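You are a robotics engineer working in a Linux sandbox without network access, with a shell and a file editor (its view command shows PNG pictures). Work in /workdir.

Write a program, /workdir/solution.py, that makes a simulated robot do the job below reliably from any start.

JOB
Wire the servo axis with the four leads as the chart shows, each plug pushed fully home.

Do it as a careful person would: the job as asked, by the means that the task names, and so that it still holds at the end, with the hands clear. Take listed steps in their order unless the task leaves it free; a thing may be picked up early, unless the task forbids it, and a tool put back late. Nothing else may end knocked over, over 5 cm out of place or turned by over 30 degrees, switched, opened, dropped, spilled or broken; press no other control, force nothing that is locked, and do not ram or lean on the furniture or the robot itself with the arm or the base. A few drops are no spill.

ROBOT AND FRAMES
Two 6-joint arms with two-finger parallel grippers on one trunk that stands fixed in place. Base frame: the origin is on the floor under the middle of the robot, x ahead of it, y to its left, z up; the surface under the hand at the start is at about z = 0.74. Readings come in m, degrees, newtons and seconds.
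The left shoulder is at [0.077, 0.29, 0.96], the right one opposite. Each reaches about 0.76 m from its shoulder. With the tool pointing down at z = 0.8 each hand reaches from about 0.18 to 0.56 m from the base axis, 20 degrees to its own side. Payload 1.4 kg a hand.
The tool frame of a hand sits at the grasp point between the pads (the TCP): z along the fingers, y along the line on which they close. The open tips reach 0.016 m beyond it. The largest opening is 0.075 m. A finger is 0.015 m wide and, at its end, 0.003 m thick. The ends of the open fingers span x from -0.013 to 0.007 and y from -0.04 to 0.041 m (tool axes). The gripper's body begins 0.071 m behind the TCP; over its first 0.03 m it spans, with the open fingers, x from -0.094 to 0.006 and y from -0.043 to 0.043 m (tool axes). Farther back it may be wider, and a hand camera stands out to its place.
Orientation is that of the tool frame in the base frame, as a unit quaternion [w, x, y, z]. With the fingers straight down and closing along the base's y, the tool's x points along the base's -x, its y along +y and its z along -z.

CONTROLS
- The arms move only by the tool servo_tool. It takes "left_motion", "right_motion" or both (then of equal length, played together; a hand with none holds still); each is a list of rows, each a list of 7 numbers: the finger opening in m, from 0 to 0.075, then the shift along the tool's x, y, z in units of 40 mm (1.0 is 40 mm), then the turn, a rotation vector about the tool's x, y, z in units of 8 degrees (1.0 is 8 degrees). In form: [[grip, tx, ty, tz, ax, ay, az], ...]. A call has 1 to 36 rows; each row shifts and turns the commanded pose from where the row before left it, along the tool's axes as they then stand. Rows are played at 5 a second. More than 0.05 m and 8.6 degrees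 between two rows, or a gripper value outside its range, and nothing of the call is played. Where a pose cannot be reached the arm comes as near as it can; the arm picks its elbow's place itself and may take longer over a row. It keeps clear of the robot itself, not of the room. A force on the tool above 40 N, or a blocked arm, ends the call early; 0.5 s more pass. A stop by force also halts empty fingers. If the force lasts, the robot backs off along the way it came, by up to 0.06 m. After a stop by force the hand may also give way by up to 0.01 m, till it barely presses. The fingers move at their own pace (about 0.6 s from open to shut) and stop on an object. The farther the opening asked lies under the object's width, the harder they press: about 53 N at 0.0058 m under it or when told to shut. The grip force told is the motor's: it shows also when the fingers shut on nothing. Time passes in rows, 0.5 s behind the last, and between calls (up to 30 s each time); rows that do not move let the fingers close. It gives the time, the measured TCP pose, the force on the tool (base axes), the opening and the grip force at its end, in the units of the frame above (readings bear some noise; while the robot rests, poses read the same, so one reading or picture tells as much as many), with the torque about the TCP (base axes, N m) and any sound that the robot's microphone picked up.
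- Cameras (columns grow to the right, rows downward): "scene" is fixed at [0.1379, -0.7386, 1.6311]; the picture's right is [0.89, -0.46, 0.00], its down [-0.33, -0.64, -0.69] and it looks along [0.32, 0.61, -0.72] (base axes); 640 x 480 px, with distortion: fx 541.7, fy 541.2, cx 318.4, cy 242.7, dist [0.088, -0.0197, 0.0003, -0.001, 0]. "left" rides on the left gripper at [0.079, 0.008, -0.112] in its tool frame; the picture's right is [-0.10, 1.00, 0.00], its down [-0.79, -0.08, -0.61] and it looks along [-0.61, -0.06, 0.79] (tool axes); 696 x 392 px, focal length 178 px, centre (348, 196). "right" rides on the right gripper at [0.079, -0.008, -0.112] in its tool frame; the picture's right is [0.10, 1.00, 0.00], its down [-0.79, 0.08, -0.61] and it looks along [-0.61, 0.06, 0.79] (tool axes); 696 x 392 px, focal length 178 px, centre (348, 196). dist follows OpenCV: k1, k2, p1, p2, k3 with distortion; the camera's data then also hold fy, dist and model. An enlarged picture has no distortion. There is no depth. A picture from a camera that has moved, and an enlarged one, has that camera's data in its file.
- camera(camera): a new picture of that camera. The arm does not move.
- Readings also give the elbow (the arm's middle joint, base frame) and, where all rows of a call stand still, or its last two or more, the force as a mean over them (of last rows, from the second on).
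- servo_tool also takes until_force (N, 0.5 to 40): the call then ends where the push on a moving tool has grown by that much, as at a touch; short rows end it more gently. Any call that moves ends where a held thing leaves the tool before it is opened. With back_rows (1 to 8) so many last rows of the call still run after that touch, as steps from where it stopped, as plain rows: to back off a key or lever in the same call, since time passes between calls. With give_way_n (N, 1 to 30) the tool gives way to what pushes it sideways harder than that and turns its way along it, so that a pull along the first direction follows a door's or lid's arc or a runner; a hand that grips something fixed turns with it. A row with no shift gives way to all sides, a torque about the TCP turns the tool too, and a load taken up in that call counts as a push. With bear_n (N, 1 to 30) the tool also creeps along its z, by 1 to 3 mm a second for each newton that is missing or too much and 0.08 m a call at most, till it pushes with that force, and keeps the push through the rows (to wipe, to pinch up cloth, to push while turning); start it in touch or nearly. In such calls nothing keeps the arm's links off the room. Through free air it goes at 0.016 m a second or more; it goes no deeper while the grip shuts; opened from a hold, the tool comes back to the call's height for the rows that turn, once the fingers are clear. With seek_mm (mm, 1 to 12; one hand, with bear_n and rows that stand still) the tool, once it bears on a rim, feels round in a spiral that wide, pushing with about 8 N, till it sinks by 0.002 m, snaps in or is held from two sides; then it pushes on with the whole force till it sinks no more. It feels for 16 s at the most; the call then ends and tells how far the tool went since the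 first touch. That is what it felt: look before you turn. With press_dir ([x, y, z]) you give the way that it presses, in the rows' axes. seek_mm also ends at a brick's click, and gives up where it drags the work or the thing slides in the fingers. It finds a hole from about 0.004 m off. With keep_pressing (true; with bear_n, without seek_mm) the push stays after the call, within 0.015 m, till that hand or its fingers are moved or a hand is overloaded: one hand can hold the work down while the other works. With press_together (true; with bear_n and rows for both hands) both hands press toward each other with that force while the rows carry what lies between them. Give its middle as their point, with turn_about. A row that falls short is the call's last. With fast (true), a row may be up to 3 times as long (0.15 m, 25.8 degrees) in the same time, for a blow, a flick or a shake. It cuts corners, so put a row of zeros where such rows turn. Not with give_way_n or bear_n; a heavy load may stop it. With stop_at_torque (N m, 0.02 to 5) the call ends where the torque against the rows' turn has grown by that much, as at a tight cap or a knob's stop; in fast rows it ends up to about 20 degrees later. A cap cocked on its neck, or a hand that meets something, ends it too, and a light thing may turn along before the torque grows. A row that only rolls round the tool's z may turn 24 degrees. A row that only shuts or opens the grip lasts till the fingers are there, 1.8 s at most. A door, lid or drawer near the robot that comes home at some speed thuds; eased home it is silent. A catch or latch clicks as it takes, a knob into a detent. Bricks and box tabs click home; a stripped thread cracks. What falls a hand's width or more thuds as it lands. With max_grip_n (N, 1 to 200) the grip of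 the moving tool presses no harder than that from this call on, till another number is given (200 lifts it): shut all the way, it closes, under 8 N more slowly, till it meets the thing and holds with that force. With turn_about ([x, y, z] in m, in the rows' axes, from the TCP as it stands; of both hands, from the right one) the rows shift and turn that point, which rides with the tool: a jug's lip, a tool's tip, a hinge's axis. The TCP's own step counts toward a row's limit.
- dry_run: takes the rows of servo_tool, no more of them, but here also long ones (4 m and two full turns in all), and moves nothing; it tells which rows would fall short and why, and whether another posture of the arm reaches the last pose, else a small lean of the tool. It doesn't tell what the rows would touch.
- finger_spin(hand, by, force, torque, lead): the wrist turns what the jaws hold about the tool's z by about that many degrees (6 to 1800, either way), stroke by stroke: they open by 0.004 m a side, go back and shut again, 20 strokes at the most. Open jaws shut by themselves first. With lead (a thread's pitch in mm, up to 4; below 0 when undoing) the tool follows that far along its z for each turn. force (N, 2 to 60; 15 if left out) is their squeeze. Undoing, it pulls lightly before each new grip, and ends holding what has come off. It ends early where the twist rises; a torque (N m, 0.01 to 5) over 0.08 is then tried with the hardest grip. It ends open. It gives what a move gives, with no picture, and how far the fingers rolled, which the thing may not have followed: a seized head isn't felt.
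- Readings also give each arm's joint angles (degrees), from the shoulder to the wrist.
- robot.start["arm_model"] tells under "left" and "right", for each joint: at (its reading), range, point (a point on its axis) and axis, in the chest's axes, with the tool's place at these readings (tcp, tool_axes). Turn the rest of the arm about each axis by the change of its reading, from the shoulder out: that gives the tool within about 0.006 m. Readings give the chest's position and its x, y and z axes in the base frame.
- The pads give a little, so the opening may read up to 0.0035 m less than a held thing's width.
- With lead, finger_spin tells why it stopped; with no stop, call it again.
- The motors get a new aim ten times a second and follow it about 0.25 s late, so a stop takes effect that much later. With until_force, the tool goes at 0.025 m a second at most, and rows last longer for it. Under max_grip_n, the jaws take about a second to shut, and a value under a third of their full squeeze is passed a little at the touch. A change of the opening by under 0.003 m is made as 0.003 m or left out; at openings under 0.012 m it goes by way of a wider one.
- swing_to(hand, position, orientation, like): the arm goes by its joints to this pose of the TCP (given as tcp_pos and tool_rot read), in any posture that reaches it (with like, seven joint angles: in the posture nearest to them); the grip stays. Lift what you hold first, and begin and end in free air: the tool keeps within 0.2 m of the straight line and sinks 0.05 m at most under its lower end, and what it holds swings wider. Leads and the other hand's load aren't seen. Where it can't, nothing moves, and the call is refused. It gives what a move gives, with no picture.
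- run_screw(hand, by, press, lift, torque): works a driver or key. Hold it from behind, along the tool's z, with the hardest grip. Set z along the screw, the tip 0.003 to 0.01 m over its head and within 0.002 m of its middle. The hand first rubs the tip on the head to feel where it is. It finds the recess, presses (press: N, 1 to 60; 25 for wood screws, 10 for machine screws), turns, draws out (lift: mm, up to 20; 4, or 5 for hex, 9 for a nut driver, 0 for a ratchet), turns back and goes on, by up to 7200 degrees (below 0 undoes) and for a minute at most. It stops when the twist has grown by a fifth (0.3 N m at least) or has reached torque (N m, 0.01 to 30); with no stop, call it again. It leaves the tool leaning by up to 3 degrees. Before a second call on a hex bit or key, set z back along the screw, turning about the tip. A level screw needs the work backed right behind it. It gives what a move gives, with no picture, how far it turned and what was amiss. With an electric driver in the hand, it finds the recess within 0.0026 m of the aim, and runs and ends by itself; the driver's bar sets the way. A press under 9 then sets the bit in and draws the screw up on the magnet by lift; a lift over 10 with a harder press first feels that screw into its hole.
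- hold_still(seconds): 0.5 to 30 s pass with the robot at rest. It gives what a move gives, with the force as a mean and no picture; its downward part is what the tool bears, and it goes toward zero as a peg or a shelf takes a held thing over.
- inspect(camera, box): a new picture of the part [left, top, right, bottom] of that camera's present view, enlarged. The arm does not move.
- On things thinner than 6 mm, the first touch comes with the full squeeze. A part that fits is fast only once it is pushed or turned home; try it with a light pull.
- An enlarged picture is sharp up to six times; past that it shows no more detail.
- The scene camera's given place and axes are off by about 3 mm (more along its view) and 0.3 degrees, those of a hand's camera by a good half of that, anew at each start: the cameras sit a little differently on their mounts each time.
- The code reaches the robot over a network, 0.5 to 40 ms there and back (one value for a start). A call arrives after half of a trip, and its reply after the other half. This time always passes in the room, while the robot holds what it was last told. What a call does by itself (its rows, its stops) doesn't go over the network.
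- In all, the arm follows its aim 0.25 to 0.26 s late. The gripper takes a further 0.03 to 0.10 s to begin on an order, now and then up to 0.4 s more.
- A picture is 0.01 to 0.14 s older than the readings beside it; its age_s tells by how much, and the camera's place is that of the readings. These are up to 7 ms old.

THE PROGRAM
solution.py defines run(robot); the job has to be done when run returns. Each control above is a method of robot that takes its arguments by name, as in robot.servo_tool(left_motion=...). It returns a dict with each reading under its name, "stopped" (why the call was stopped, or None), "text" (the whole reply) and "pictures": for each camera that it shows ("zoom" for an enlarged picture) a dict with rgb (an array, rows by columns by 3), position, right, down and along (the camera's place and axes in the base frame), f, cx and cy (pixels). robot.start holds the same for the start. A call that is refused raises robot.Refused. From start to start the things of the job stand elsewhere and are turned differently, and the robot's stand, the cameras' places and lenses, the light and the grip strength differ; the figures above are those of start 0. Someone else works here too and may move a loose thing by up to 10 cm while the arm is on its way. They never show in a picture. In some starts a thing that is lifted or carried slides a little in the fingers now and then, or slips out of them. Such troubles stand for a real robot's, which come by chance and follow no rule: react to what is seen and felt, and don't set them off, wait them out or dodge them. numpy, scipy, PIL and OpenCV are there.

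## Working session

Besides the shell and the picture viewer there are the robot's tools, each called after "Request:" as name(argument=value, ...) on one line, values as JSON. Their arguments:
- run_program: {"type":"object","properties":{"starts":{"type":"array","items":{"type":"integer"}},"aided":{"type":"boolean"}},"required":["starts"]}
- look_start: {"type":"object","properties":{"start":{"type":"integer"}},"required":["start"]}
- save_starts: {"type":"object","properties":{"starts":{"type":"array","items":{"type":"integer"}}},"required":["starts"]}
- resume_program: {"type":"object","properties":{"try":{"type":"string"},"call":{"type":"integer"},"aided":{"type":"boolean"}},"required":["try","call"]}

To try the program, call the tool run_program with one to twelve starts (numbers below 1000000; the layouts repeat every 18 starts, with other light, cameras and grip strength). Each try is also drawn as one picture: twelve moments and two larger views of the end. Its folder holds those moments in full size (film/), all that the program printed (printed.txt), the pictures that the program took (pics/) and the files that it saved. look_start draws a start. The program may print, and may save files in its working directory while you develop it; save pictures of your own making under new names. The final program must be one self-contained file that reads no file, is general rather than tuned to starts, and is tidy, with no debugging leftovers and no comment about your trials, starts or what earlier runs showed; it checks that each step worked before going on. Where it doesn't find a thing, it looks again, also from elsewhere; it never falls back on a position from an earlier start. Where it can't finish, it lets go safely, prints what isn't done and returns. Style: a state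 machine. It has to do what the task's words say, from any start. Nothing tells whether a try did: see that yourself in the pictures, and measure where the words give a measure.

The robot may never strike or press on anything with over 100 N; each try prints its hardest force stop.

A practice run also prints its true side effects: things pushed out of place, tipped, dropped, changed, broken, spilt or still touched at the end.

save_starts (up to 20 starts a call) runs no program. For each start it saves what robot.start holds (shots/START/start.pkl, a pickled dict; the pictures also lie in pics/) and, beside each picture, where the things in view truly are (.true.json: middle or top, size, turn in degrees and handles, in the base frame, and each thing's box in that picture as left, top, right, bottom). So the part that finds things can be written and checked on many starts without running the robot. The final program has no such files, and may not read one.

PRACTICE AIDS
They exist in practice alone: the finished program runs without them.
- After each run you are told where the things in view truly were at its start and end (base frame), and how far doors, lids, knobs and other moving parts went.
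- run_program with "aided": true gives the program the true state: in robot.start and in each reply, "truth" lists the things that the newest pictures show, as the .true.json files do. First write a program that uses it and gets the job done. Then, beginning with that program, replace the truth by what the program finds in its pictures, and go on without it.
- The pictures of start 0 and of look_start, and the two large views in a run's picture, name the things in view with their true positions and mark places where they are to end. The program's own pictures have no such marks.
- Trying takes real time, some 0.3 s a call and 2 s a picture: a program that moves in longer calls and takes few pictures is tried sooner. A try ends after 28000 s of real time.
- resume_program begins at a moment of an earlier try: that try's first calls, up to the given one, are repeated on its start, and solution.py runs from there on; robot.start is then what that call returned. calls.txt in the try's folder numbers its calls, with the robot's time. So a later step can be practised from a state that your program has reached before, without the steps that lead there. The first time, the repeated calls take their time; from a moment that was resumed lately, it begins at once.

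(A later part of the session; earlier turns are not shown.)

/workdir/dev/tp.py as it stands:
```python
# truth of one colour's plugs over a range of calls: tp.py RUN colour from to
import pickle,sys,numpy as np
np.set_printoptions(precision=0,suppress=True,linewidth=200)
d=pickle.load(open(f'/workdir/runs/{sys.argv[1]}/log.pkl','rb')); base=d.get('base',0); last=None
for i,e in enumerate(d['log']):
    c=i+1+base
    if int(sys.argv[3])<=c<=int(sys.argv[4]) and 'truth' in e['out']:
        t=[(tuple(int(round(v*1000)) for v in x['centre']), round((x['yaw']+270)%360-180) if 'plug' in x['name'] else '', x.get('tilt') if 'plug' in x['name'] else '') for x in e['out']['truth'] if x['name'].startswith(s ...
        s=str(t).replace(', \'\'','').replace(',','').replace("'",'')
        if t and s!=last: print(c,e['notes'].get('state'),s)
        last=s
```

```bash
cd /workdir; ls; cat dev/build.sh; wc -l src/*.py solution.py
```

```text
dev
pics
runs
shots
solution.py
src
start0
v
#!/bin/bash
# usage: dev/build.sh  (final)   |   dev/build.sh dev [patch.py]  (with logging)
cd /workdir
if [ -n "$1" ]; then shift; cat src/[0-9]*.py dev/devlog.py "$@" > solution.py; else cat src/[0-9]*.py > solution.py; fi
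python3 -m py_compile solution.py && rm -rf __pycache__
   166 src/10_geometry.py
    67 src/20_view.py
   183 src/30_panel.py
   352 src/40_plug.py
    46 src/42_chart.py
    59 src/45_room.py
   170 src/50_arm.py
   132 src/60_plan.py
   809 src/70_job.py
  1984 solution.py
  3968 total
```

```bash
cd /workdir; cp -r src dev/src_042; cat dev/p1.py; dev/build.sh dev dev/p1.py; ls runs | sed 's/.*_start//' | sort -n | uniq | tr '\n' ' '
```

```text
SETBACKS = 14
0 1 2 3 4 5 6 7 8 9 10 11 12 13 14 15 16 17 18 19 21 22 23 26 29 32 35 37 38 39 40 41 42 43 44 45 46 48 50 51 54 58 59 62 63 66 68 76 77 80 86 95 98 104 113 116 122 131 134 140 149 152 158 170 176 188 194 206 212 224 230 242 260 278 296 306 310 311 314 318 319 320 323 332 350 368 386 
```

```bash
cd /workdir; cat src/70_job.py | sed -n 1,420p
```

```text
# ---------------------------------------------------------------- the job

# where the hand looks at the panel from to calibrate itself: place (from the row's middle, toward
# the arm's own side), heading, tilt and lean, and the place along the row that it looks at
SIGHTINGS = (((-0.12, 0.22, 0.11), -45, 35, 0, 0.08), ((-0.06, 0.26, 0.12), 0, 10, 0, 0.17),
             ((-0.14, 0.10, 0.17), 0, 18, -20, 0.06), ((-0.09, 0.10, 0.08), 0, 45, 22, 0.08),
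             ((-0.10, 0.04, 0.10), 28, 25, 0, 0.09), ((-0.06, -0.06, 0.07), 0, 45, 0, -0.05))
STANDOFF = 0.025
RUN_UP = 0.015
TOUCH = 6
PECKS = 10
PUSHES = (6, 12, 16, 19, 22, 25, 27)
SETBACKS = 24
TIME_LIMIT = 2100


class Socket:
    """A socket that the chart wants a plug in; its twin takes the lead's other end.

    The arm on the lead's side fetches the plug. It plugs it in too, unless the socket is beyond its reach.
    """

    def __init__(self, name, kind, arm):
        self.name, self.kind, self.arm, self.plugger, self.twin = name, kind, arm, arm, None
        self.y = SOCKETS[name][0] * MM
        self.offset = pose([0, self.y, 0])
        self.done = self.checked = self.put_aside = False
        self.allowance = 0.9 * MM
        self.setbacks, self.tows, self.layings = 0, 0, []


class Wiring:
    """The state machine. Each state is a method that returns the next one."""

    def __init__(self, robot):
        self.link = Link(robot)
        self.arms = [Arm(self.link, side) for side in ("left", "right")]
        self.room, self.drawing = Room(), Panel()
        self.panel, self.sockets = None, []
        self.due = None         # the socket whose turn it is
        self.socket = None      # the socket whose lead is being handled
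        self.plug = None        # the plug's pose when it was last seen or laid down
        self.grasp = None
        self.held = None        # the tool's pose in the held plug's frame
        self.mouth = None       # the socket's pose, measured from close by
        self.anchor = None      # the tool's pose from which the plug is pressed
        self.behind = 0.0       # how far behind the panel the due lead reaches
        self.towing = self.laid = self.entered = False
        self.misfits = self.errors = 0
        self.spots, self.clutter, self.cables = [], [], []
        self.failed_grasps, self.failed_pinches = [], []

    def run(self):
        state = self.survey
        while state:
            try:
                state = state()
            except Exception as error:
                state = self.recover(state, error)

    def recover(self, state, error):
        """The state to go on with after a refused call or a computation that broke down."""
        self.errors += 1
        print(f"The step '{state.__name__}' failed: {error}")
        if state == self.finish or self.errors > 9:
            return self.report
        if self.socket is None:
            return self.survey if self.errors < 3 else self.finish
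        return self.setback(self.choose if self.held is None else self.let_go, "starting afresh")

    # ---- moving and bookkeeping

    @property
    def kind(self):
        return self.socket.kind

    @property
    def home(self):
        return self.panel @ self.socket.offset

    @property
    def outward(self):
        """The sign of y toward the side that the lead comes from."""
        return self.socket.arm.sign

    @property
    def row_end(self):
        return ROW_MIDDLE + self.outward * ROW_HALF

    @property
    def pivot(self):
        """The place on the table about which the lead swings once its other end is plugged in."""
        return carry(self.panel, [-0.05, self.socket.twin.y, -SOCKET_HEIGHT])

    @property
    def load(self):
        return () if self.held is None else carry(inverse(self.held), self.kind.corners)

    def on_panel(self, plug):
        """Where the plug's middle is in the panel's frame."""
        return carry(inverse(self.panel) @ plug, self.kind.middle)

    def go(self, goal, lowest=TRAVEL_Z, pace=0.035, **options):
        poses = route(self.room, self.arm, goal, self.load, lowest, pace)
        arrived = poses is not None and self.arm.play(poses, rest=1, **options)
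        if arrived and self.held is None and goal[2, 3] > TRAVEL_Z:
            self.arm.catch_up()
        return arrived

    def look_down(self, point, distance, heading, tilts=(0, 15, 30, 45)):
        return any(self.go(target) for target in vantage(self.room, self.arm, point, distance, heading, tilts))

    def come_down(self, target):
        """Lower the hand from above the pose into it. Among the leads it may pull at any plug."""
        arm = self.arm
        for socket in self.sockets:
            socket.checked = False
        bias = arm.aim @ inverse(arm.tool)
        return (arm.move(bias @ raised(target, 0.022), bias @ target, pace=0.01)
                and arm.settle(target, 1.5 * MM, tries=3))

    def park(self):
        self.arm.opening = 0.04
        return any(self.go(pose([0.31, self.arm.sign * 0.46, height], tool_axes(self.arm.sign * 45 * DEG, 15 * DEG)))
                   for height in (0.94, 0.92, 0.96))

    def use(self, arm):
        if arm is not self.arm:
            self.park()
            self.arm = arm

    def setback(self, state, why):
        """Count a failed step against the socket and go on with that state, or give the socket up."""
        print(f"{self.socket.name}: {why}.")
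        self.socket.setbacks += 1
        if self.errors > 6 or self.link.readings["time"] > TIME_LIMIT:
            for socket in self.sockets:
                socket.setbacks = SETBACKS
        if self.socket.setbacks < SETBACKS or state in (self.let_go, self.shift_grip, self.back_off):
            return state
        return self.choose if self.held is None else self.put_down

    # ---- looking

    def see_panel(self, at, zoom, reach):
        view = self.arm.look(at, zoom)
        return view, self.drawing.locate(view, inverse(view.camera) @ self.panel, reach, 4)

    def see_plug(self, place, expected=None):
        """The pose of the free plug at about that place or borne up above it; None if there is none.

        Where the expected plug is half hidden, it is taken to lie as it did.
        """
        sight = self.arm.camera[:3, 3] - place
        view = self.arm.look(place, np.clip(24 * np.linalg.norm(sight), 2.5, 6))
        for lift in (0, 0.02):
            ground = Ground(view, self.kind, self.room, place + lift * sight / sight[2], 0.03, MM)
            plug = ground.plug(expected)
            if plug is not None and self.room.distances(carry(plug, [self.kind.middle]))[0] > 0:
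                return plug
            if expected is not None and lift == 0 and ground.likeness(expected) > -0.1:
                return expected
        return None

    def see_held(self):
        """Measure how the plug sits between the fingers; False if it is no longer there."""
        arm = self.arm
        if abs(arm.reading("grip_width") - self.grasp.width) > 4 * MM:
            return False
        view = arm.look(carry(arm.tool @ inverse(self.held), self.kind.middle), 6)
        seen, clarity = held_plug(view, self.kind, inverse(squared(self.held) @ arm.mount))
        if clarity > 0.38:
            self.held = inverse(arm.mount @ seen)
        elif self.socket.setbacks < 4:
            self.misfits += 1
        return True

    def see_mouth(self, reach):
        """Measure the socket from the hand; gives where the held plug's tip is in the socket's frame, or None."""
        view, found = self.see_panel(carry(self.arm.tool @ inverse(self.held), [0.01, 0, 0]), 3, reach)
        if not found:
            return None
        self.mouth = view.camera @ found[0] @ self.socket.offset
        return carry(inverse(self.mouth) @ self.arm.tool @ inverse(self.held), [self.kind.nose, 0, 0])

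    def see_seat(self):
        """How far the plug stands out of its socket, infinite if it is gone; None if the socket was not seen."""
        gaps, above = [], carry(self.home, [-0.012, 0, 0.013])
        for heading, distance in ((0, 0.2), (20, 0.2), (-20, 0.22)):
            if self.look_down(above, distance, heading * DEG, (30, 40, 20)):
                view, found = self.see_panel(above, 3.5, 12)
                if found:
                    self.mouth = view.camera @ found[0] @ self.socket.offset
                    proud, yaw, clarity = proud_by(view, self.kind, found[0] @ self.socket.offset)
                    gaps.append(proud if clarity > 0.38 else np.inf)
                    if clarity > 0.38:
                        self.plug = self.mouth @ pose([-proud, 0, 0], level(yaw))
                        if not self.socket.allowance <= proud <= 2 * MM:
                            break
        return min(gaps, default=None)

    # ---- states: getting to know the bench

    def survey(self):
        """Find the devices and the chart, and calibrate each arm against the panel."""
        self.room.put("unseen devices", np.eye(4), (0.42, -0.8, 0.7), (1, 0.8, TABLE_Z + 0.11))
        self.room.put("unseen chart", np.eye(4), (0.58, -0.5, 0.7), (1, 0.5, TABLE_Z + 0.29))
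        for self.arm in self.arms:
            self.park()
        calibration, chart = Calibration(self.arms), None
        for arm in self.arms:
            self.use(arm)
            if not self.calibrate(calibration):
                print("The devices were not found.")
                return self.finish
            chart = chart or self.see_chart()
        if chart is None:
            print("The chart could not be read.")
            return self.finish
        self.room.drop("unseen")
        self.room.put("chart", chart[0], (-0.02, -0.23, -0.02), (0.2, 0.23, 0.32))
        self.list_sockets(chart[1])
        return self.choose

    def calibrate(self, calibration):
        arm, found = self.arm, None
        for y, height, heading in ((-0.04, 0.93, 0), (0.08, 0.96, -10), (0.2, 0.96, -25), (0.3, 0.98, -40)):
            if self.go(pose([0.35, arm.sign * y, height], tool_axes(arm.sign * heading * DEG, 45 * DEG))):
                view = arm.look(carry(arm.camera, [0, -0.4, 1]), 1.8)
                if found := self.drawing.discover(view):
                    break
        if not found:
            return False
        table = np.stack(np.meshgrid(np.linspace(-0.1, -0.02, 20), np.linspace(-0.1, 0.2, 20), -SOCKET_HEIGHT), -1)
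        grey = np.median(sample(view.rgb, view.pixels(found[0], table[:, :, 0])), axis=(0, 1))
        arm.balance = grey.mean() / grey
        self.learn(calibration, found)
        for place, heading, tilt, lean, along in SIGHTINGS:
            target = self.panel @ pose(np.multiply(place, (1, arm.sign, 1)) + (0, ROW_MIDDLE, 0),
                                       tool_axes(*np.radians([arm.sign * heading, tilt, arm.sign * lean])))
            if freedom(self.room, arm, target, arm.span) > 0 and self.go(target):
                _, found = self.see_panel(carry(self.panel, [0, ROW_MIDDLE + arm.sign * along, 0]), 2, 25)
                if found:
                    self.learn(calibration, found)
        return True

    def learn(self, calibration, found):
        calibration.add(self.arm, *found)
        self.panel = calibration.panel
        self.room.drop("unseen devices")
        for index, (left, right, front, back, top) in enumerate(CASES):
            self.room.put(f"device {index}", self.panel, np.array([front, right, -60]) * MM,
                          np.array([back, left, top]) * MM)

    def see_chart(self):
        arm = self.arm
        for y, heading in ((0.02, 0), (0.14, -15), (-0.08, 10)):
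            if self.go(self.panel @ pose([-0.08, ROW_MIDDLE + arm.sign * y, 0.24],
                                         tool_axes(arm.sign * heading * DEG, 62 * DEG))):
                if chart := find_chart(arm.look(carry(self.panel, [0.26, ROW_MIDDLE, 0.1]), 2.5)):
                    return chart
        return None

    def list_sockets(self, wiring):
        """Give each lead to the arm on its side. Leads, and the two ends of each, go from the row's middle outward."""
        def outward(name):
            return abs(SOCKETS[name][0] * MM - ROW_MIDDLE)

        for colour in sorted(wiring, key=lambda colour: max(map(outward, wiring[colour]))):
            names = sorted(wiring[colour], key=outward)
            arm = self.arms[0 if SOCKETS[names[1]][0] * MM > ROW_MIDDLE else 1]
            inner, outer = (Socket(name, KINDS[colour], arm) for name in names)
            inner.twin, outer.twin = outer, inner
            self.sockets += [inner, outer]
            beyond = self.panel @ inner.offset @ pose([0.018, 0, 0]) @ Grasp(inner.kind, False, 46).held
            if arm.kinematics.posture(beyond) is None:
                inner.plugger = next(other for other in self.arms if other is not arm)

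    def choose(self):
        """Take up the next socket. When all are filled, look at each of them once more."""
        waiting = [socket for socket in self.sockets if not socket.checked and socket.setbacks < SETBACKS]
        if not waiting:
            return self.finish
        socket = min(waiting, key=lambda socket: (socket.done, socket.arm is not self.arm))
        self.use(socket.arm)
        self.socket = self.due = socket
        self.plug, self.laid, self.misfits, self.failed_grasps = None, False, 0, []
        return self.check if socket.done else self.find

    # ---- states: fetching a plug

    def lookouts(self):
        """Places where the free plugs may lie, likeliest first, each with a heading to look from."""
        sign, end, y = self.outward, self.row_end, self.socket.twin.y
        beside = [(0.03, end + sign * 0.1, 70), (-0.09, end + sign * 0.14, 20), (0.17, end + sign * 0.1, 10)]
        before = [(-0.1, y + sign * 0.24, 0), (-0.08, y, 0)]
        afar = [(0.02, end + sign * 0.3, 60), (-0.17, end, 60), (-0.1, y - sign * 0.2, -30),
                (0.25, end + sign * 0.2, 30)]
        places = (before + beside if self.socket.twin.done else beside + before) + afar
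        if self.laid:
            places.insert(0, (*self.on_panel(self.plug)[:2], 0))
        return [(carry(self.panel, [x, y, -SOCKET_HEIGHT]), sign * heading * DEG) for x, y, heading in places]

    def search(self):
        """The lead's free plugs, from as many lookouts as it takes."""
        arm, kind, plugs, self.spots, self.clutter, self.cables = self.arm, self.kind, [], [], [], []
        for point, heading in self.lookouts():
            if not self.look_down(point, 0.3, heading):
                continue
            view = arm.look(point, 1.15)
            grounds = {each: Ground(view, each, self.room, point, 0.25, 2 * MM) for each in KINDS.values()}
            spots = {each: ground.thick_spots() for each, ground in grounds.items()}
            self.spots.append(spots)
            self.clutter += [place for places in spots.values() for place in places]
            self.cables += grounds[kind].cable_spots()
            duds, wanted = [], 1 if self.socket.twin.done else 2
            for place in spots[kind][:8]:
                if any(kind.covers(plug, place) for plug in plugs) or any(math.dist(place, dud) < 0.02 for dud in duds):
                    continue
                plug = self.see_plug(place)
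                if plug is None:
                    duds.append(place)
                elif not any(kind.covers(other, carry(plug, kind.middle)) for other in plugs):
                    plugs.append(plug)
                if len(plugs) == wanted:
                    return plugs
            if plugs and self.laid:
                break
        return plugs

    def find(self):
        """Choose a plug of the lead, and a way to take it.

        The plug that has its twin on its outer side goes in first, or the lead would cross itself. Before that,
        the twin is towed to the outer front if it would be dragged against the devices or pushed off the table.
        """
        socket = self.socket
        if socket is not self.due:
            return self.choose
        is_near = self.laid and abs(self.on_panel(self.plug)[1] - socket.y) < 0.2
        self.use(socket.plugger if is_near else socket.arm)
        plugs = self.search()
        plugs = sorted(plugs, key=lambda plug: -self.outward * sum(
            carry(inverse(upright(plug, self.kind)[0]), other[:3, 3])[1] for other in plugs))
        errands = [(plug, False) for plug in plugs]
        if plugs and not socket.twin.done and not self.laid:
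            if self.find_obstacle(plugs):
                return self.reach
            places = np.array([self.on_panel(plug)[:2] for plug in plugs]) * (1, self.outward)
            near = np.argmin(places @ (1, -0.7 * socket.put_aside))
            urgent = places[near, 0] > -0.05 or (places[near, 1] < places[:, 1].max() - 0.08 and not socket.tows)
            if socket.tows < 3:
                errands.insert(0 if urgent else 1, (plugs[near], True))
        self.plug = None
        for self.plug, self.towing in errands:
            self.grasp = self.plan_grasp() if len(self.failed_grasps) < 3 else None
            if self.grasp:
                return self.reach
        return self.setback(self.drag, "no plug to take hold of")

    def find_obstacle(self, plugs):
        """Plan to put the other lead aside if a plug of it lies in this one's bight; False if none does."""
        kind = self.kind
        other = next((each for each in self.sockets if each.arm is self.arm and each.kind is not kind), None)
        if other is None or other.done or other.put_aside or other.setbacks > 2:
            return False
        lead = [frame[:3, 3] for frame in plugs + self.cables if gap(frame, plugs[0])[0] < 0.2]
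        self.behind = carry(inverse(self.panel), lead)[:, 0].max()
        bight = cv2.convexHull(np.float32(lead)[:, :2].copy())
        depths = [(cv2.pointPolygonTest(bight, tuple(place[:2]), True), *place) for spots in self.spots
                  for place in spots[other.kind] if not any(kind.covers(plug, place) for plug in plugs)]
        self.socket, self.towing = other, True
        for depth, *place in sorted(depths, reverse=True)[:3]:
            self.plug = self.see_plug(np.array(place)) if depth > -8 * MM else None
            self.grasp = None if self.plug is None else self.plan_grasp()
            if self.grasp:
                return True
        self.socket = self.due
        return False

    def plan_grasp(self):
        """The best way to take the plug among the other loose things; None too if it hangs at the table's edge.

        A plug has to turn to the panel by way of the outer side, or its lead gets a loop. So one that points
        past the robot to the inner side is best taken backward, unless it is the lead's last and can go straight in.
        """
        frame, on_side = upright(self.plug, self.kind)
        sunk = carry(frame, self.kind.middle)[2] < TABLE_Z + MM
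        if self.on_panel(frame)[0] < TABLE_FRONT + 0.025 * sunk:
            return None
        for index, place in enumerate(self.clutter):
            if not self.kind.covers(self.plug, place):
                self.room.put(f"loose {index}", pose(place), [-6 * MM] * 3, [6 * MM] * 3)
        shallow = self.socket is not self.due or len(self.failed_grasps) == 1
        grasps = [grasp for grasp in Grasp.all(self.kind, on_side, shallow) if grasp.manner not in self.failed_grasps]
        if self.outward * heading_of(frame) < -90 * DEG:
            for grasp in grasps:
                grasp.cost += 5 * (not grasp.backward and not (grasp.direct and self.socket.twin.done))
        grasp = best_grasp(self.room, self.arm, frame, grasps)
        self.room.drop("loose")
        return grasp

    def missed(self, state, why):
        self.failed_grasps.append(self.grasp.manner)
        return self.setback(state, why)

    def reach(self):
        """Bring the open fingers round the plug, following it if it has been moved."""
        arm, kind, lost = self.arm, self.kind, False
        for _ in range(5):
            arm.opening, frame = self.grasp.opening, upright(self.plug, kind)[0]
            hover, place = raised(frame @ self.grasp.tool, HOVER), carry(frame, kind.middle)
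            blind = lost or self.room.hides((hover @ arm.mount)[:3, 3], carry(frame, [-kind.length, 0, 0]))
            if not (self.look_down(place, 0.22, heading_of(frame)) if blind else self.hover(hover)):
                return self.missed(self.find, "no way to the plug")
            seen = self.see_plug(place, self.plug)
            if seen is None and not blind:
```

Request:
run_program(starts=[94,112,130,148,386,55,56,57,60,61,64,65], aided=true)

```text
start 94: the program ran to its end; ended at 768 s after 390 calls; force stops 0; side effects: none; picture: runs/042_start94/film.png
truly, at the start (base frame, m): red power lead middle [0.612, 0.357, 0.744]; red plug middle [0.636, 0.466, 0.748], turned -36.0 degrees; red plug middle [0.709, 0.414, 0.748], turned -36.0 degrees; green network lead middle [0.422, 0.212, 0.743]; green plug middle [0.403, 0.324, 0.747], turned -13.0 degrees; green plug middle [0.491, 0.303, 0.747], turned -16.0 degrees; yellow encoder lead middle [0.408, -0.4, 0.744]; yellow plug middle [0.335, -0.49, 0.747], turned 170.0 degrees; yellow plug middle [0.424, -0.506, 0.747], turned 170.0 degrees; orange motor lead middle [0.544, -0.318, 0.745]; orange plug middle [0.438, -0.373, 0.75], turned 162.0 degrees; orange plug middle [0.525, -0.399, 0.75], turned 163.0 degrees
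truly, at the end (base frame, m): red power lead middle [0.373, 0.099, 0.77]; red plug middle [0.466, 0.192, 0.785], turned -90.0 degrees; red plug middle [0.466, 0.007, 0.785], turned -90.0 degrees; green network lead middle [0.367, 0.019, 0.766]; green plug middle [0.467, 0.072, 0.785], turned -90.0 degrees; green plug middle [0.467, -0.036, 0.785], turned -90.0 degrees; yellow encoder lead middle [0.365, -0.165, 0.766]; yellow plug middle [0.463, -0.225, 0.785], turned -90.0 degrees; yellow plug middle [0.463, -0.122, 0.785], turned -90.0 degrees; orange motor lead middle [0.378, -0.182, 0.778]; orange plug middle [0.464, -0.269, 0.785], turned -90.0 degrees; orange plug middle [0.464, -0.165, 0.785], turned -90.0 degrees
done 8 real 1252s setbacks 2 align push

start 112: the program ran to its end; ended at 778 s after 389 calls; force stops 0; side effects: none; picture: runs/042_start112/film.png
truly, at the start (base frame, m): red power lead middle [0.612, 0.357, 0.744]; red plug middle [0.636, 0.466, 0.748], turned -36.0 degrees; red plug middle [0.709, 0.414, 0.748], turned -36.0 degrees; green network lead middle [0.422, 0.212, 0.743]; green plug middle [0.403, 0.324, 0.747], turned -13.0 degrees; green plug middle [0.491, 0.303, 0.747], turned -16.0 degrees; yellow encoder lead middle [0.408, -0.4, 0.744]; yellow plug middle [0.335, -0.49, 0.747], turned 170.0 degrees; yellow plug middle [0.424, -0.506, 0.747], turned 170.0 degrees; orange motor lead middle [0.544, -0.318, 0.745]; orange plug middle [0.438, -0.373, 0.75], turned 162.0 degrees; orange plug middle [0.525, -0.399, 0.75], turned 163.0 degrees
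truly, at the end (base frame, m): red power lead middle [0.373, 0.1, 0.771]; red plug middle [0.466, 0.192, 0.785], turned -90.0 degrees; red plug middle [0.466, 0.007, 0.785], turned -91.0 degrees; green network lead middle [0.366, 0.018, 0.767]; green plug middle [0.467, 0.072, 0.785], turned -90.0 degrees; green plug middle [0.467, -0.036, 0.785], turned -90.0 degrees; yellow encoder lead middle [0.364, -0.165, 0.767]; yellow plug middle [0.463, -0.225, 0.785], turned -90.0 degrees; yellow plug middle [0.463, -0.122, 0.785], turned -90.0 degrees; orange motor lead middle [0.378, -0.182, 0.779]; orange plug middle [0.464, -0.269, 0.785], turned -90.0 degrees; orange plug middle [0.464, -0.165, 0.785], turned -90.0 degrees
done 8 real 1305s setbacks 1 check

start 130: the program ran to its end; ended at 747 s after 399 calls; force stops 0; side effects: none; picture: runs/042_start130/film.png
truly, at the start (base frame, m): red power lead middle [0.612, 0.357, 0.744]; red plug middle [0.636, 0.466, 0.748], turned -36.0 degrees; red plug middle [0.709, 0.414, 0.748], turned -36.0 degrees; green network lead middle [0.422, 0.212, 0.743]; green plug middle [0.403, 0.324, 0.747], turned -13.0 degrees; green plug middle [0.491, 0.303, 0.747], turned -16.0 degrees; yellow encoder lead middle [0.408, -0.4, 0.744]; yellow plug middle [0.335, -0.49, 0.747], turned 170.0 degrees; yellow plug middle [0.424, -0.506, 0.747], turned 170.0 degrees; orange motor lead middle [0.544, -0.318, 0.745]; orange plug middle [0.438, -0.373, 0.75], turned 162.0 degrees; orange plug middle [0.525, -0.399, 0.75], turned 163.0 degrees
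truly, at the end (base frame, m): red power lead middle [0.373, 0.1, 0.774]; red plug middle [0.466, 0.192, 0.786], turned -90.0 degrees; red plug middle [0.466, 0.007, 0.785], turned -90.0 degrees; green network lead middle [0.366, 0.018, 0.768]; green plug middle [0.467, 0.072, 0.785], turned -90.0 degrees; green plug middle [0.467, -0.036, 0.785], turned -90.0 degrees; yellow encoder lead middle [0.365, -0.165, 0.766]; yellow plug middle [0.463, -0.225, 0.785], turned -90.0 degrees; yellow plug middle [0.463, -0.122, 0.785], turned -90.0 degrees; orange motor lead middle [0.378, -0.181, 0.779]; orange plug middle [0.464, -0.269, 0.785], turned -90.0 degrees; orange plug middle [0.464, -0.165, 0.785], turned -90.0 degrees
done 8 real 1224s setbacks 2 put_down reach

start 148: the program ran to its end; ended at 697 s after 357 calls; force stops 0; side effects: none; picture: runs/042_start148/film.png
truly, at the start (base frame, m): red power lead middle [0.612, 0.357, 0.744]; red plug middle [0.636, 0.466, 0.748], turned -36.0 degrees; red plug middle [0.709, 0.414, 0.748], turned -36.0 degrees; green network lead middle [0.422, 0.212, 0.743]; green plug middle [0.403, 0.324, 0.747], turned -13.0 degrees; green plug middle [0.491, 0.303, 0.747], turned -16.0 degrees; yellow encoder lead middle [0.408, -0.4, 0.744]; yellow plug middle [0.335, -0.49, 0.747], turned 170.0 degrees; yellow plug middle [0.424, -0.506, 0.747], turned 170.0 degrees; orange motor lead middle [0.544, -0.318, 0.745]; orange plug middle [0.438, -0.373, 0.75], turned 162.0 degrees; orange plug middle [0.525, -0.399, 0.75], turned 163.0 degrees
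truly, at the end (base frame, m): red power lead middle [0.373, 0.1, 0.773]; red plug middle [0.466, 0.192, 0.785], turned -90.0 degrees; red plug middle [0.466, 0.007, 0.785], turned -90.0 degrees; green network lead middle [0.366, 0.018, 0.768]; green plug middle [0.468, 0.072, 0.785], turned -90.0 degrees; yellow encoder lead middle [0.365, -0.165, 0.766]; yellow plug middle [0.463, -0.225, 0.785], turned -90.0 degrees; orange motor lead middle [0.378, -0.181, 0.779]; orange plug middle [0.464, -0.269, 0.785], turned -91.0 degrees; orange plug middle [0.464, -0.165, 0.785], turned -90.0 degrees
done 8 real 1177s setbacks 0

start 386: the program ran to its end; ended at 877 s after 452 calls; force stops 0; side effects: none; picture: runs/042_start386/film.png
truly, at the start (base frame, m): red power lead middle [0.552, 0.244, 0.746]; red plug middle [0.451, 0.288, 0.748], turned 3.0 degrees; red plug middle [0.541, 0.293, 0.748], turned 3.0 degrees; green network lead middle [0.476, 0.289, 0.743]; green plug middle [0.439, 0.39, 0.747], turned 1.0 degrees; green plug middle [0.529, 0.392, 0.747], turned 1.0 degrees; yellow encoder lead middle [0.394, -0.368, 0.743]; yellow plug middle [0.34, -0.466, 0.747], turned 175.0 degrees; yellow plug middle [0.429, -0.474, 0.747], turned 175.0 degrees; orange motor lead middle [0.634, -0.313, 0.745]; orange plug middle [0.658, -0.39, 0.75], turned -158.0 degrees; orange plug middle [0.742, -0.356, 0.75], turned -158.0 degrees
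truly, at the end (base frame, m): red power lead middle [0.437, 0.078, 0.771]; red plug middle [0.516, 0.192, 0.785], turned -90.0 degrees; red plug middle [0.516, 0.007, 0.785], turned -90.0 degrees; green network lead middle [0.419, 0.027, 0.764]; green plug middle [0.518, 0.072, 0.785], turned -90.0 degrees; green plug middle [0.517, -0.036, 0.785], turned -90.0 degrees; yellow encoder lead middle [0.414, -0.174, 0.767]; yellow plug middle [0.513, -0.225, 0.785], turned -90.0 degrees; yellow plug middle [0.513, -0.122, 0.785], turned -90.0 degrees; orange motor lead middle [0.43, -0.252, 0.774]; orange plug middle [0.514, -0.269, 0.785], turned -90.0 degrees; orange plug middle [0.514, -0.165, 0.785], turned -90.0 degrees
done 8 real 1400s setbacks 4 find align check check

start 55: the program ran to its end; ended at 711 s after 369 calls; force stops 0; side effects: none; picture: runs/042_start55/film.png
truly, at the start (base frame, m): red power lead middle [0.436, 0.287, 0.744]; red plug middle [0.44, 0.399, 0.748], turned -26.0 degrees; red plug middle [0.521, 0.36, 0.748], turned -26.0 degrees; green network lead middle [0.551, 0.173, 0.79]; green plug middle [0.475, 0.225, 0.747], turned 17.0 degrees; yellow encoder lead middle [0.31, -0.359, 0.743]; yellow plug middle [0.292, -0.469, 0.747], turned -166.0 degrees; yellow plug middle [0.379, -0.447, 0.747], turned -166.0 degrees; orange motor lead middle [0.672, -0.328, 0.745]; orange plug middle [0.601, -0.416, 0.75], turned 164.0 degrees; orange plug middle [0.688, -0.44, 0.75], turned 165.0 degrees
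truly, at the end (base frame, m): red power lead middle [0.373, 0.05, 0.771]; red plug middle [0.466, 0.142, 0.785], turned -90.0 degrees; red plug middle [0.466, -0.043, 0.785], turned -90.0 degrees; green network lead middle [0.433, -0.057, 0.799]; green plug middle [0.468, 0.022, 0.785], turned -90.0 degrees; yellow encoder lead middle [0.364, -0.224, 0.768]; yellow plug middle [0.463, -0.275, 0.785], turned -90.0 degrees; yellow plug middle [0.463, -0.172, 0.785], turned -90.0 degrees; orange motor lead middle [0.362, -0.266, 0.773]; orange plug middle [0.464, -0.319, 0.785], turned -90.0 degrees; orange plug middle [0.464, -0.215, 0.785], turned -90.0 degrees
done 8 real 1196s setbacks 1 align

start 56: the program ran to its end; ended at 771 s after 393 calls; force stops 0; side effects: none; picture: runs/042_start56/film.png
truly, at the start (base frame, m): red power lead middle [0.635, 0.393, 0.744]; red plug middle [0.628, 0.502, 0.748], turned -16.0 degrees; red plug middle [0.714, 0.477, 0.748], turned -16.0 degrees; green network lead middle [0.449, 0.294, 0.743]; green plug middle [0.391, 0.366, 0.747], turned 33.0 degrees; green plug middle [0.467, 0.414, 0.747], turned 33.0 degrees; yellow encoder lead middle [0.375, -0.151, 0.743]; yellow plug middle [0.356, -0.261, 0.747], turned -166.0 degrees; yellow plug middle [0.443, -0.239, 0.747], turned -166.0 degrees; orange motor lead middle [0.526, -0.232, 0.749]; orange plug middle [0.517, -0.31, 0.75], turned -148.0 degrees
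truly, at the end (base frame, m): red power lead middle [0.373, 0.204, 0.771]; red plug middle [0.466, 0.292, 0.785], turned -90.0 degrees; green network lead middle [0.377, 0.148, 0.768]; green plug middle [0.467, 0.172, 0.785], turned -90.0 degrees; green plug middle [0.467, 0.064, 0.785], turned -90.0 degrees; yellow encoder lead middle [0.366, -0.071, 0.763]; yellow plug middle [0.463, -0.125, 0.785], turned -90.0 degrees; yellow plug middle [0.463, -0.022, 0.785], turned -90.0 degrees; orange motor lead middle [0.401, -0.111, 0.783]; orange plug middle [0.464, -0.169, 0.785], turned -91.0 degrees; orange plug middle [0.464, -0.064, 0.785], turned -92.0 degrees
done 8 real 1248s setbacks 5 find drag find drag check

start 57: the program ran to its end; ended at 718 s after 366 calls; force stops 0; side effects: none; picture: runs/042_start57/film.png
truly, at the start (base frame, m): red power lead middle [0.665, 0.283, 0.744]; red plug middle [0.59, 0.366, 0.748], turned 18.0 degrees; red plug middle [0.676, 0.394, 0.748], turned 18.0 degrees; green network lead middle [0.332, 0.286, 0.743]; green plug middle [0.327, 0.399, 0.747], turned -21.0 degrees; green plug middle [0.411, 0.367, 0.747], turned -21.0 degrees; yellow encoder lead middle [0.416, -0.442, 0.743]; yellow plug middle [0.442, -0.55, 0.747], turned -143.0 degrees; yellow plug middle [0.513, -0.495, 0.747], turned -143.0 degrees; orange motor lead middle [0.567, -0.319, 0.745]; orange plug middle [0.525, -0.414, 0.75], turned -168.0 degrees; orange plug middle [0.613, -0.395, 0.75], turned -168.0 degrees
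truly, at the end (base frame, m): red power lead middle [0.373, 0.1, 0.771]; red plug middle [0.466, 0.192, 0.785], turned -90.0 degrees; red plug middle [0.466, 0.007, 0.785], turned -90.0 degrees; green network lead middle [0.367, 0.018, 0.766]; green plug middle [0.467, 0.072, 0.785], turned -90.0 degrees; green plug middle [0.467, -0.036, 0.785], turned -90.0 degrees; yellow encoder lead middle [0.365, -0.173, 0.766]; yellow plug middle [0.463, -0.225, 0.785], turned -90.0 degrees; yellow plug middle [0.463, -0.122, 0.785], turned -90.0 degrees; orange motor lead middle [0.379, -0.201, 0.779]; orange plug middle [0.464, -0.269, 0.785], turned -91.0 degrees; orange plug middle [0.464, -0.165, 0.785], turned -90.0 degrees
done 8 real 1219s setbacks 1 reach

start 60: the program ran to its end; ended at 741 s after 378 calls; force stops 0; side effects: none; picture: runs/042_start60/film.png
truly, at the start (base frame, m): red power lead middle [0.718, 0.327, 0.744]; red plug middle [0.634, 0.402, 0.748], turned 24.0 degrees; red plug middle [0.716, 0.439, 0.748], turned 24.0 degrees; green network lead middle [0.416, 0.248, 0.743]; green plug middle [0.359, 0.346, 0.747], turned 7.0 degrees; green plug middle [0.448, 0.356, 0.747], turned 7.0 degrees; yellow encoder lead middle [0.427, -0.399, 0.743]; yellow plug middle [0.354, -0.483, 0.747], turned 163.0 degrees; yellow plug middle [0.44, -0.509, 0.747], turned 163.0 degrees; orange motor lead middle [0.646, -0.301, 0.746]; orange plug middle [0.664, -0.365, 0.75], turned -165.0 degrees; orange plug middle [0.751, -0.341, 0.75], turned -165.0 degrees
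truly, at the end (base frame, m): red power lead middle [0.373, 0.1, 0.773]; red plug middle [0.466, 0.192, 0.785], turned -90.0 degrees; red plug middle [0.466, 0.007, 0.785], turned -91.0 degrees; green network lead middle [0.366, 0.018, 0.767]; green plug middle [0.468, 0.072, 0.785], turned -90.0 degrees; green plug middle [0.467, -0.036, 0.785], turned -90.0 degrees; yellow encoder lead middle [0.365, -0.174, 0.765]; yellow plug middle [0.463, -0.225, 0.785], turned -90.0 degrees; yellow plug middle [0.463, -0.122, 0.785], turned -90.0 degrees; orange motor lead middle [0.393, -0.26, 0.776]; orange plug middle [0.464, -0.269, 0.785], turned -90.0 degrees; orange plug middle [0.464, -0.165, 0.785], turned -90.0 degrees
done 8 real 1196s setbacks 6 find drag find drag find drag

start 61: the program ran to its end; ended at 707 s after 363 calls; force stops 0; side effects: none; picture: runs/042_start61/film.png
truly, at the start (base frame, m): red plug middle [0.685, 0.253, 0.748], turned -33.0 degrees; green network lead middle [0.342, 0.194, 0.743]; green plug middle [0.331, 0.307, 0.747], turned -18.0 degrees; green plug middle [0.416, 0.28, 0.747], turned -17.0 degrees; yellow encoder lead middle [0.398, -0.256, 0.743]; yellow plug middle [0.32, -0.336, 0.747], turned 159.0 degrees; yellow plug middle [0.404, -0.368, 0.747], turned 159.0 degrees; orange motor lead middle [0.604, -0.346, 0.745]; orange plug middle [0.584, -0.454, 0.75], turned -170.0 degrees; orange plug middle [0.672, -0.438, 0.75], turned -170.0 degrees
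truly, at the end (base frame, m): red power lead middle [0.387, 0.111, 0.779]; red plug middle [0.466, 0.192, 0.785], turned -89.0 degrees; green network lead middle [0.366, 0.018, 0.768]; green plug middle [0.467, 0.072, 0.785], turned -89.0 degrees; green plug middle [0.468, -0.036, 0.785], turned -90.0 degrees; yellow encoder lead middle [0.364, -0.174, 0.769]; yellow plug middle [0.463, -0.225, 0.785], turned -90.0 degrees; yellow plug middle [0.463, -0.122, 0.785], turned -90.0 degrees; orange motor lead middle [0.363, -0.222, 0.773]; orange plug middle [0.464, -0.269, 0.785], turned -90.0 degrees; orange plug middle [0.464, -0.165, 0.785], turned -90.0 degrees
done 8 real 1115s setbacks 1 shift_grip

start 64: the program ran to its end; ended at 663 s after 341 calls; force stops 0; side effects: none; picture: runs/042_start64/film.png
truly, at the start (base frame, m): red power lead middle [0.5, 0.399, 0.744]; red plug middle [0.512, 0.51, 0.748], turned -30.0 degrees; red plug middle [0.59, 0.465, 0.748], turned -30.0 degrees; green network lead middle [0.317, 0.257, 0.743]; green plug middle [0.292, 0.367, 0.747], turned -10.0 degrees; green plug middle [0.38, 0.351, 0.747], turned -10.0 degrees; yellow encoder lead middle [0.416, -0.233, 0.743]; yellow plug middle [0.393, -0.342, 0.747], turned -168.0 degrees; yellow plug middle [0.481, -0.324, 0.747], turned -168.0 degrees; orange motor lead middle [0.54, -0.354, 0.745]; orange plug middle [0.515, -0.467, 0.75], turned -166.0 degrees; orange plug middle [0.603, -0.445, 0.75], turned -166.0 degrees
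truly, at the end (base frame, m): red power lead middle [0.373, 0.15, 0.772]; red plug middle [0.466, 0.242, 0.785], turned -90.0 degrees; red plug middle [0.466, 0.057, 0.785], turned -90.0 degrees; green network lead middle [0.366, 0.069, 0.767]; green plug middle [0.467, 0.122, 0.785], turned -91.0 degrees; green plug middle [0.467, 0.014, 0.785], turned -90.0 degrees; yellow encoder lead middle [0.363, -0.124, 0.77]; yellow plug middle [0.463, -0.175, 0.785], turned -90.0 degrees; yellow plug middle [0.463, -0.072, 0.785], turned -89.0 degrees; orange motor lead middle [0.362, -0.161, 0.773]; orange plug middle [0.464, -0.219, 0.785], turned -90.0 degrees; orange plug middle [0.464, -0.115, 0.785], turned -90.0 degrees
done 8 real 1060s setbacks 0

start 65: the program ran to its end; ended at 746 s after 374 calls; force stops 0; side effects: none; picture: runs/042_start65/film.png
truly, at the start (base frame, m): red power lead middle [0.632, 0.349, 0.744]; red plug middle [0.646, 0.46, 0.748], turned -31.0 degrees; red plug middle [0.723, 0.413, 0.748], turned -31.0 degrees; green network lead middle [0.379, 0.282, 0.743]; green plug middle [0.328, 0.384, 0.747], turned 3.0 degrees; green plug middle [0.418, 0.389, 0.747], turned 3.0 degrees; yellow encoder lead middle [0.429, -0.33, 0.743]; yellow plug middle [0.371, -0.426, 0.747], turned 173.0 degrees; yellow plug middle [0.46, -0.437, 0.747], turned 173.0 degrees; orange motor lead middle [0.567, -0.295, 0.75]; orange plug middle [0.551, -0.362, 0.75], turned -158.0 degrees
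truly, at the end (base frame, m): red power lead middle [0.373, 0.099, 0.773]; red plug middle [0.466, 0.192, 0.786], turned -90.0 degrees; red plug middle [0.466, 0.007, 0.785], turned -90.0 degrees; green network lead middle [0.366, 0.018, 0.767]; green plug middle [0.468, 0.072, 0.785], turned -90.0 degrees; green plug middle [0.467, -0.036, 0.785], turned -90.0 degrees; yellow encoder lead middle [0.366, -0.175, 0.763]; yellow plug middle [0.463, -0.225, 0.785], turned -90.0 degrees; yellow plug middle [0.463, -0.122, 0.785], turned -90.0 degrees; orange motor lead middle [0.402, -0.213, 0.779]; orange plug middle [0.464, -0.269, 0.785], turned -91.0 degrees; orange plug middle [0.464, -0.165, 0.785], turned -90.0 degrees
done 8 real 1214s setbacks 1 shift_grip
```

```bash
cd /workdir; python3 dev/tp.py 042_start55 green 0 400 | tail -5; python3 dev/tp.py 042_start148 green 0 400 | tail -3;  python3 dev/tp.py 042_start148 yellow 0 400 | tail -3; python3 dev/tp.py 042_start56 red 0 400 | tail -3; python3 dev/tp.py 042_start61 red 0 400 | tail -3; df -h /workdir | tail -1
```

```text
288 enter [((433 -58 799)) ((468 22 785) 0 90) ((467 -86 785) 0 90)]
294 push [((433 -57 799)) ((468 22 785) 0 90) ((467 -86 785) 0 90)]
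303 find [((433 -57 799)) ((468 22 785) 0 90)]
354 check [((433 -57 799)) ((468 22 785) 0 90) ((467 -86 785) 0 90)]
363 check [((433 -57 799)) ((468 22 785) 0 90)]
297 enter [((366 18 768)) ((468 72 785) 0 90) ((467 -36 785) 0 90)]
307 push [((366 18 767)) ((468 72 785) 0 90) ((467 -36 785) 0 90)]
321 grip [((366 18 768)) ((468 72 785) 0 90) ((467 -36 785) 0 90)]
162 release [((365 -165 764)) ((463 -225 785) 0 90) ((463 -122 785) 0 90)]
176 carry_over [((364 -165 766)) ((463 -225 785) 0 90) ((463 -122 785) 0 90)]
179 enter [((365 -165 766)) ((463 -225 785) 0 90) ((463 -122 785) 0 90)]
332 push [((371 204 771)) ((461 292 785) 0 89) ((466 107 785) -1 90)]
334 push [((373 205 771)) ((466 292 785) -1 89) ((466 107 785) -1 90)]
337 release [((373 204 771)) ((466 292 785) 0 89) ((466 107 785) -1 90)]
343 release [((387 111 779)) ((466 192 785) 1 90) ((466 7 785) 0 90)]
348 check [((387 111 779)) ((466 7 785) 0 90)]
355 check [((466 7 785) 0 90)]
/dev/vda        252G   13G   69G  16% /
```

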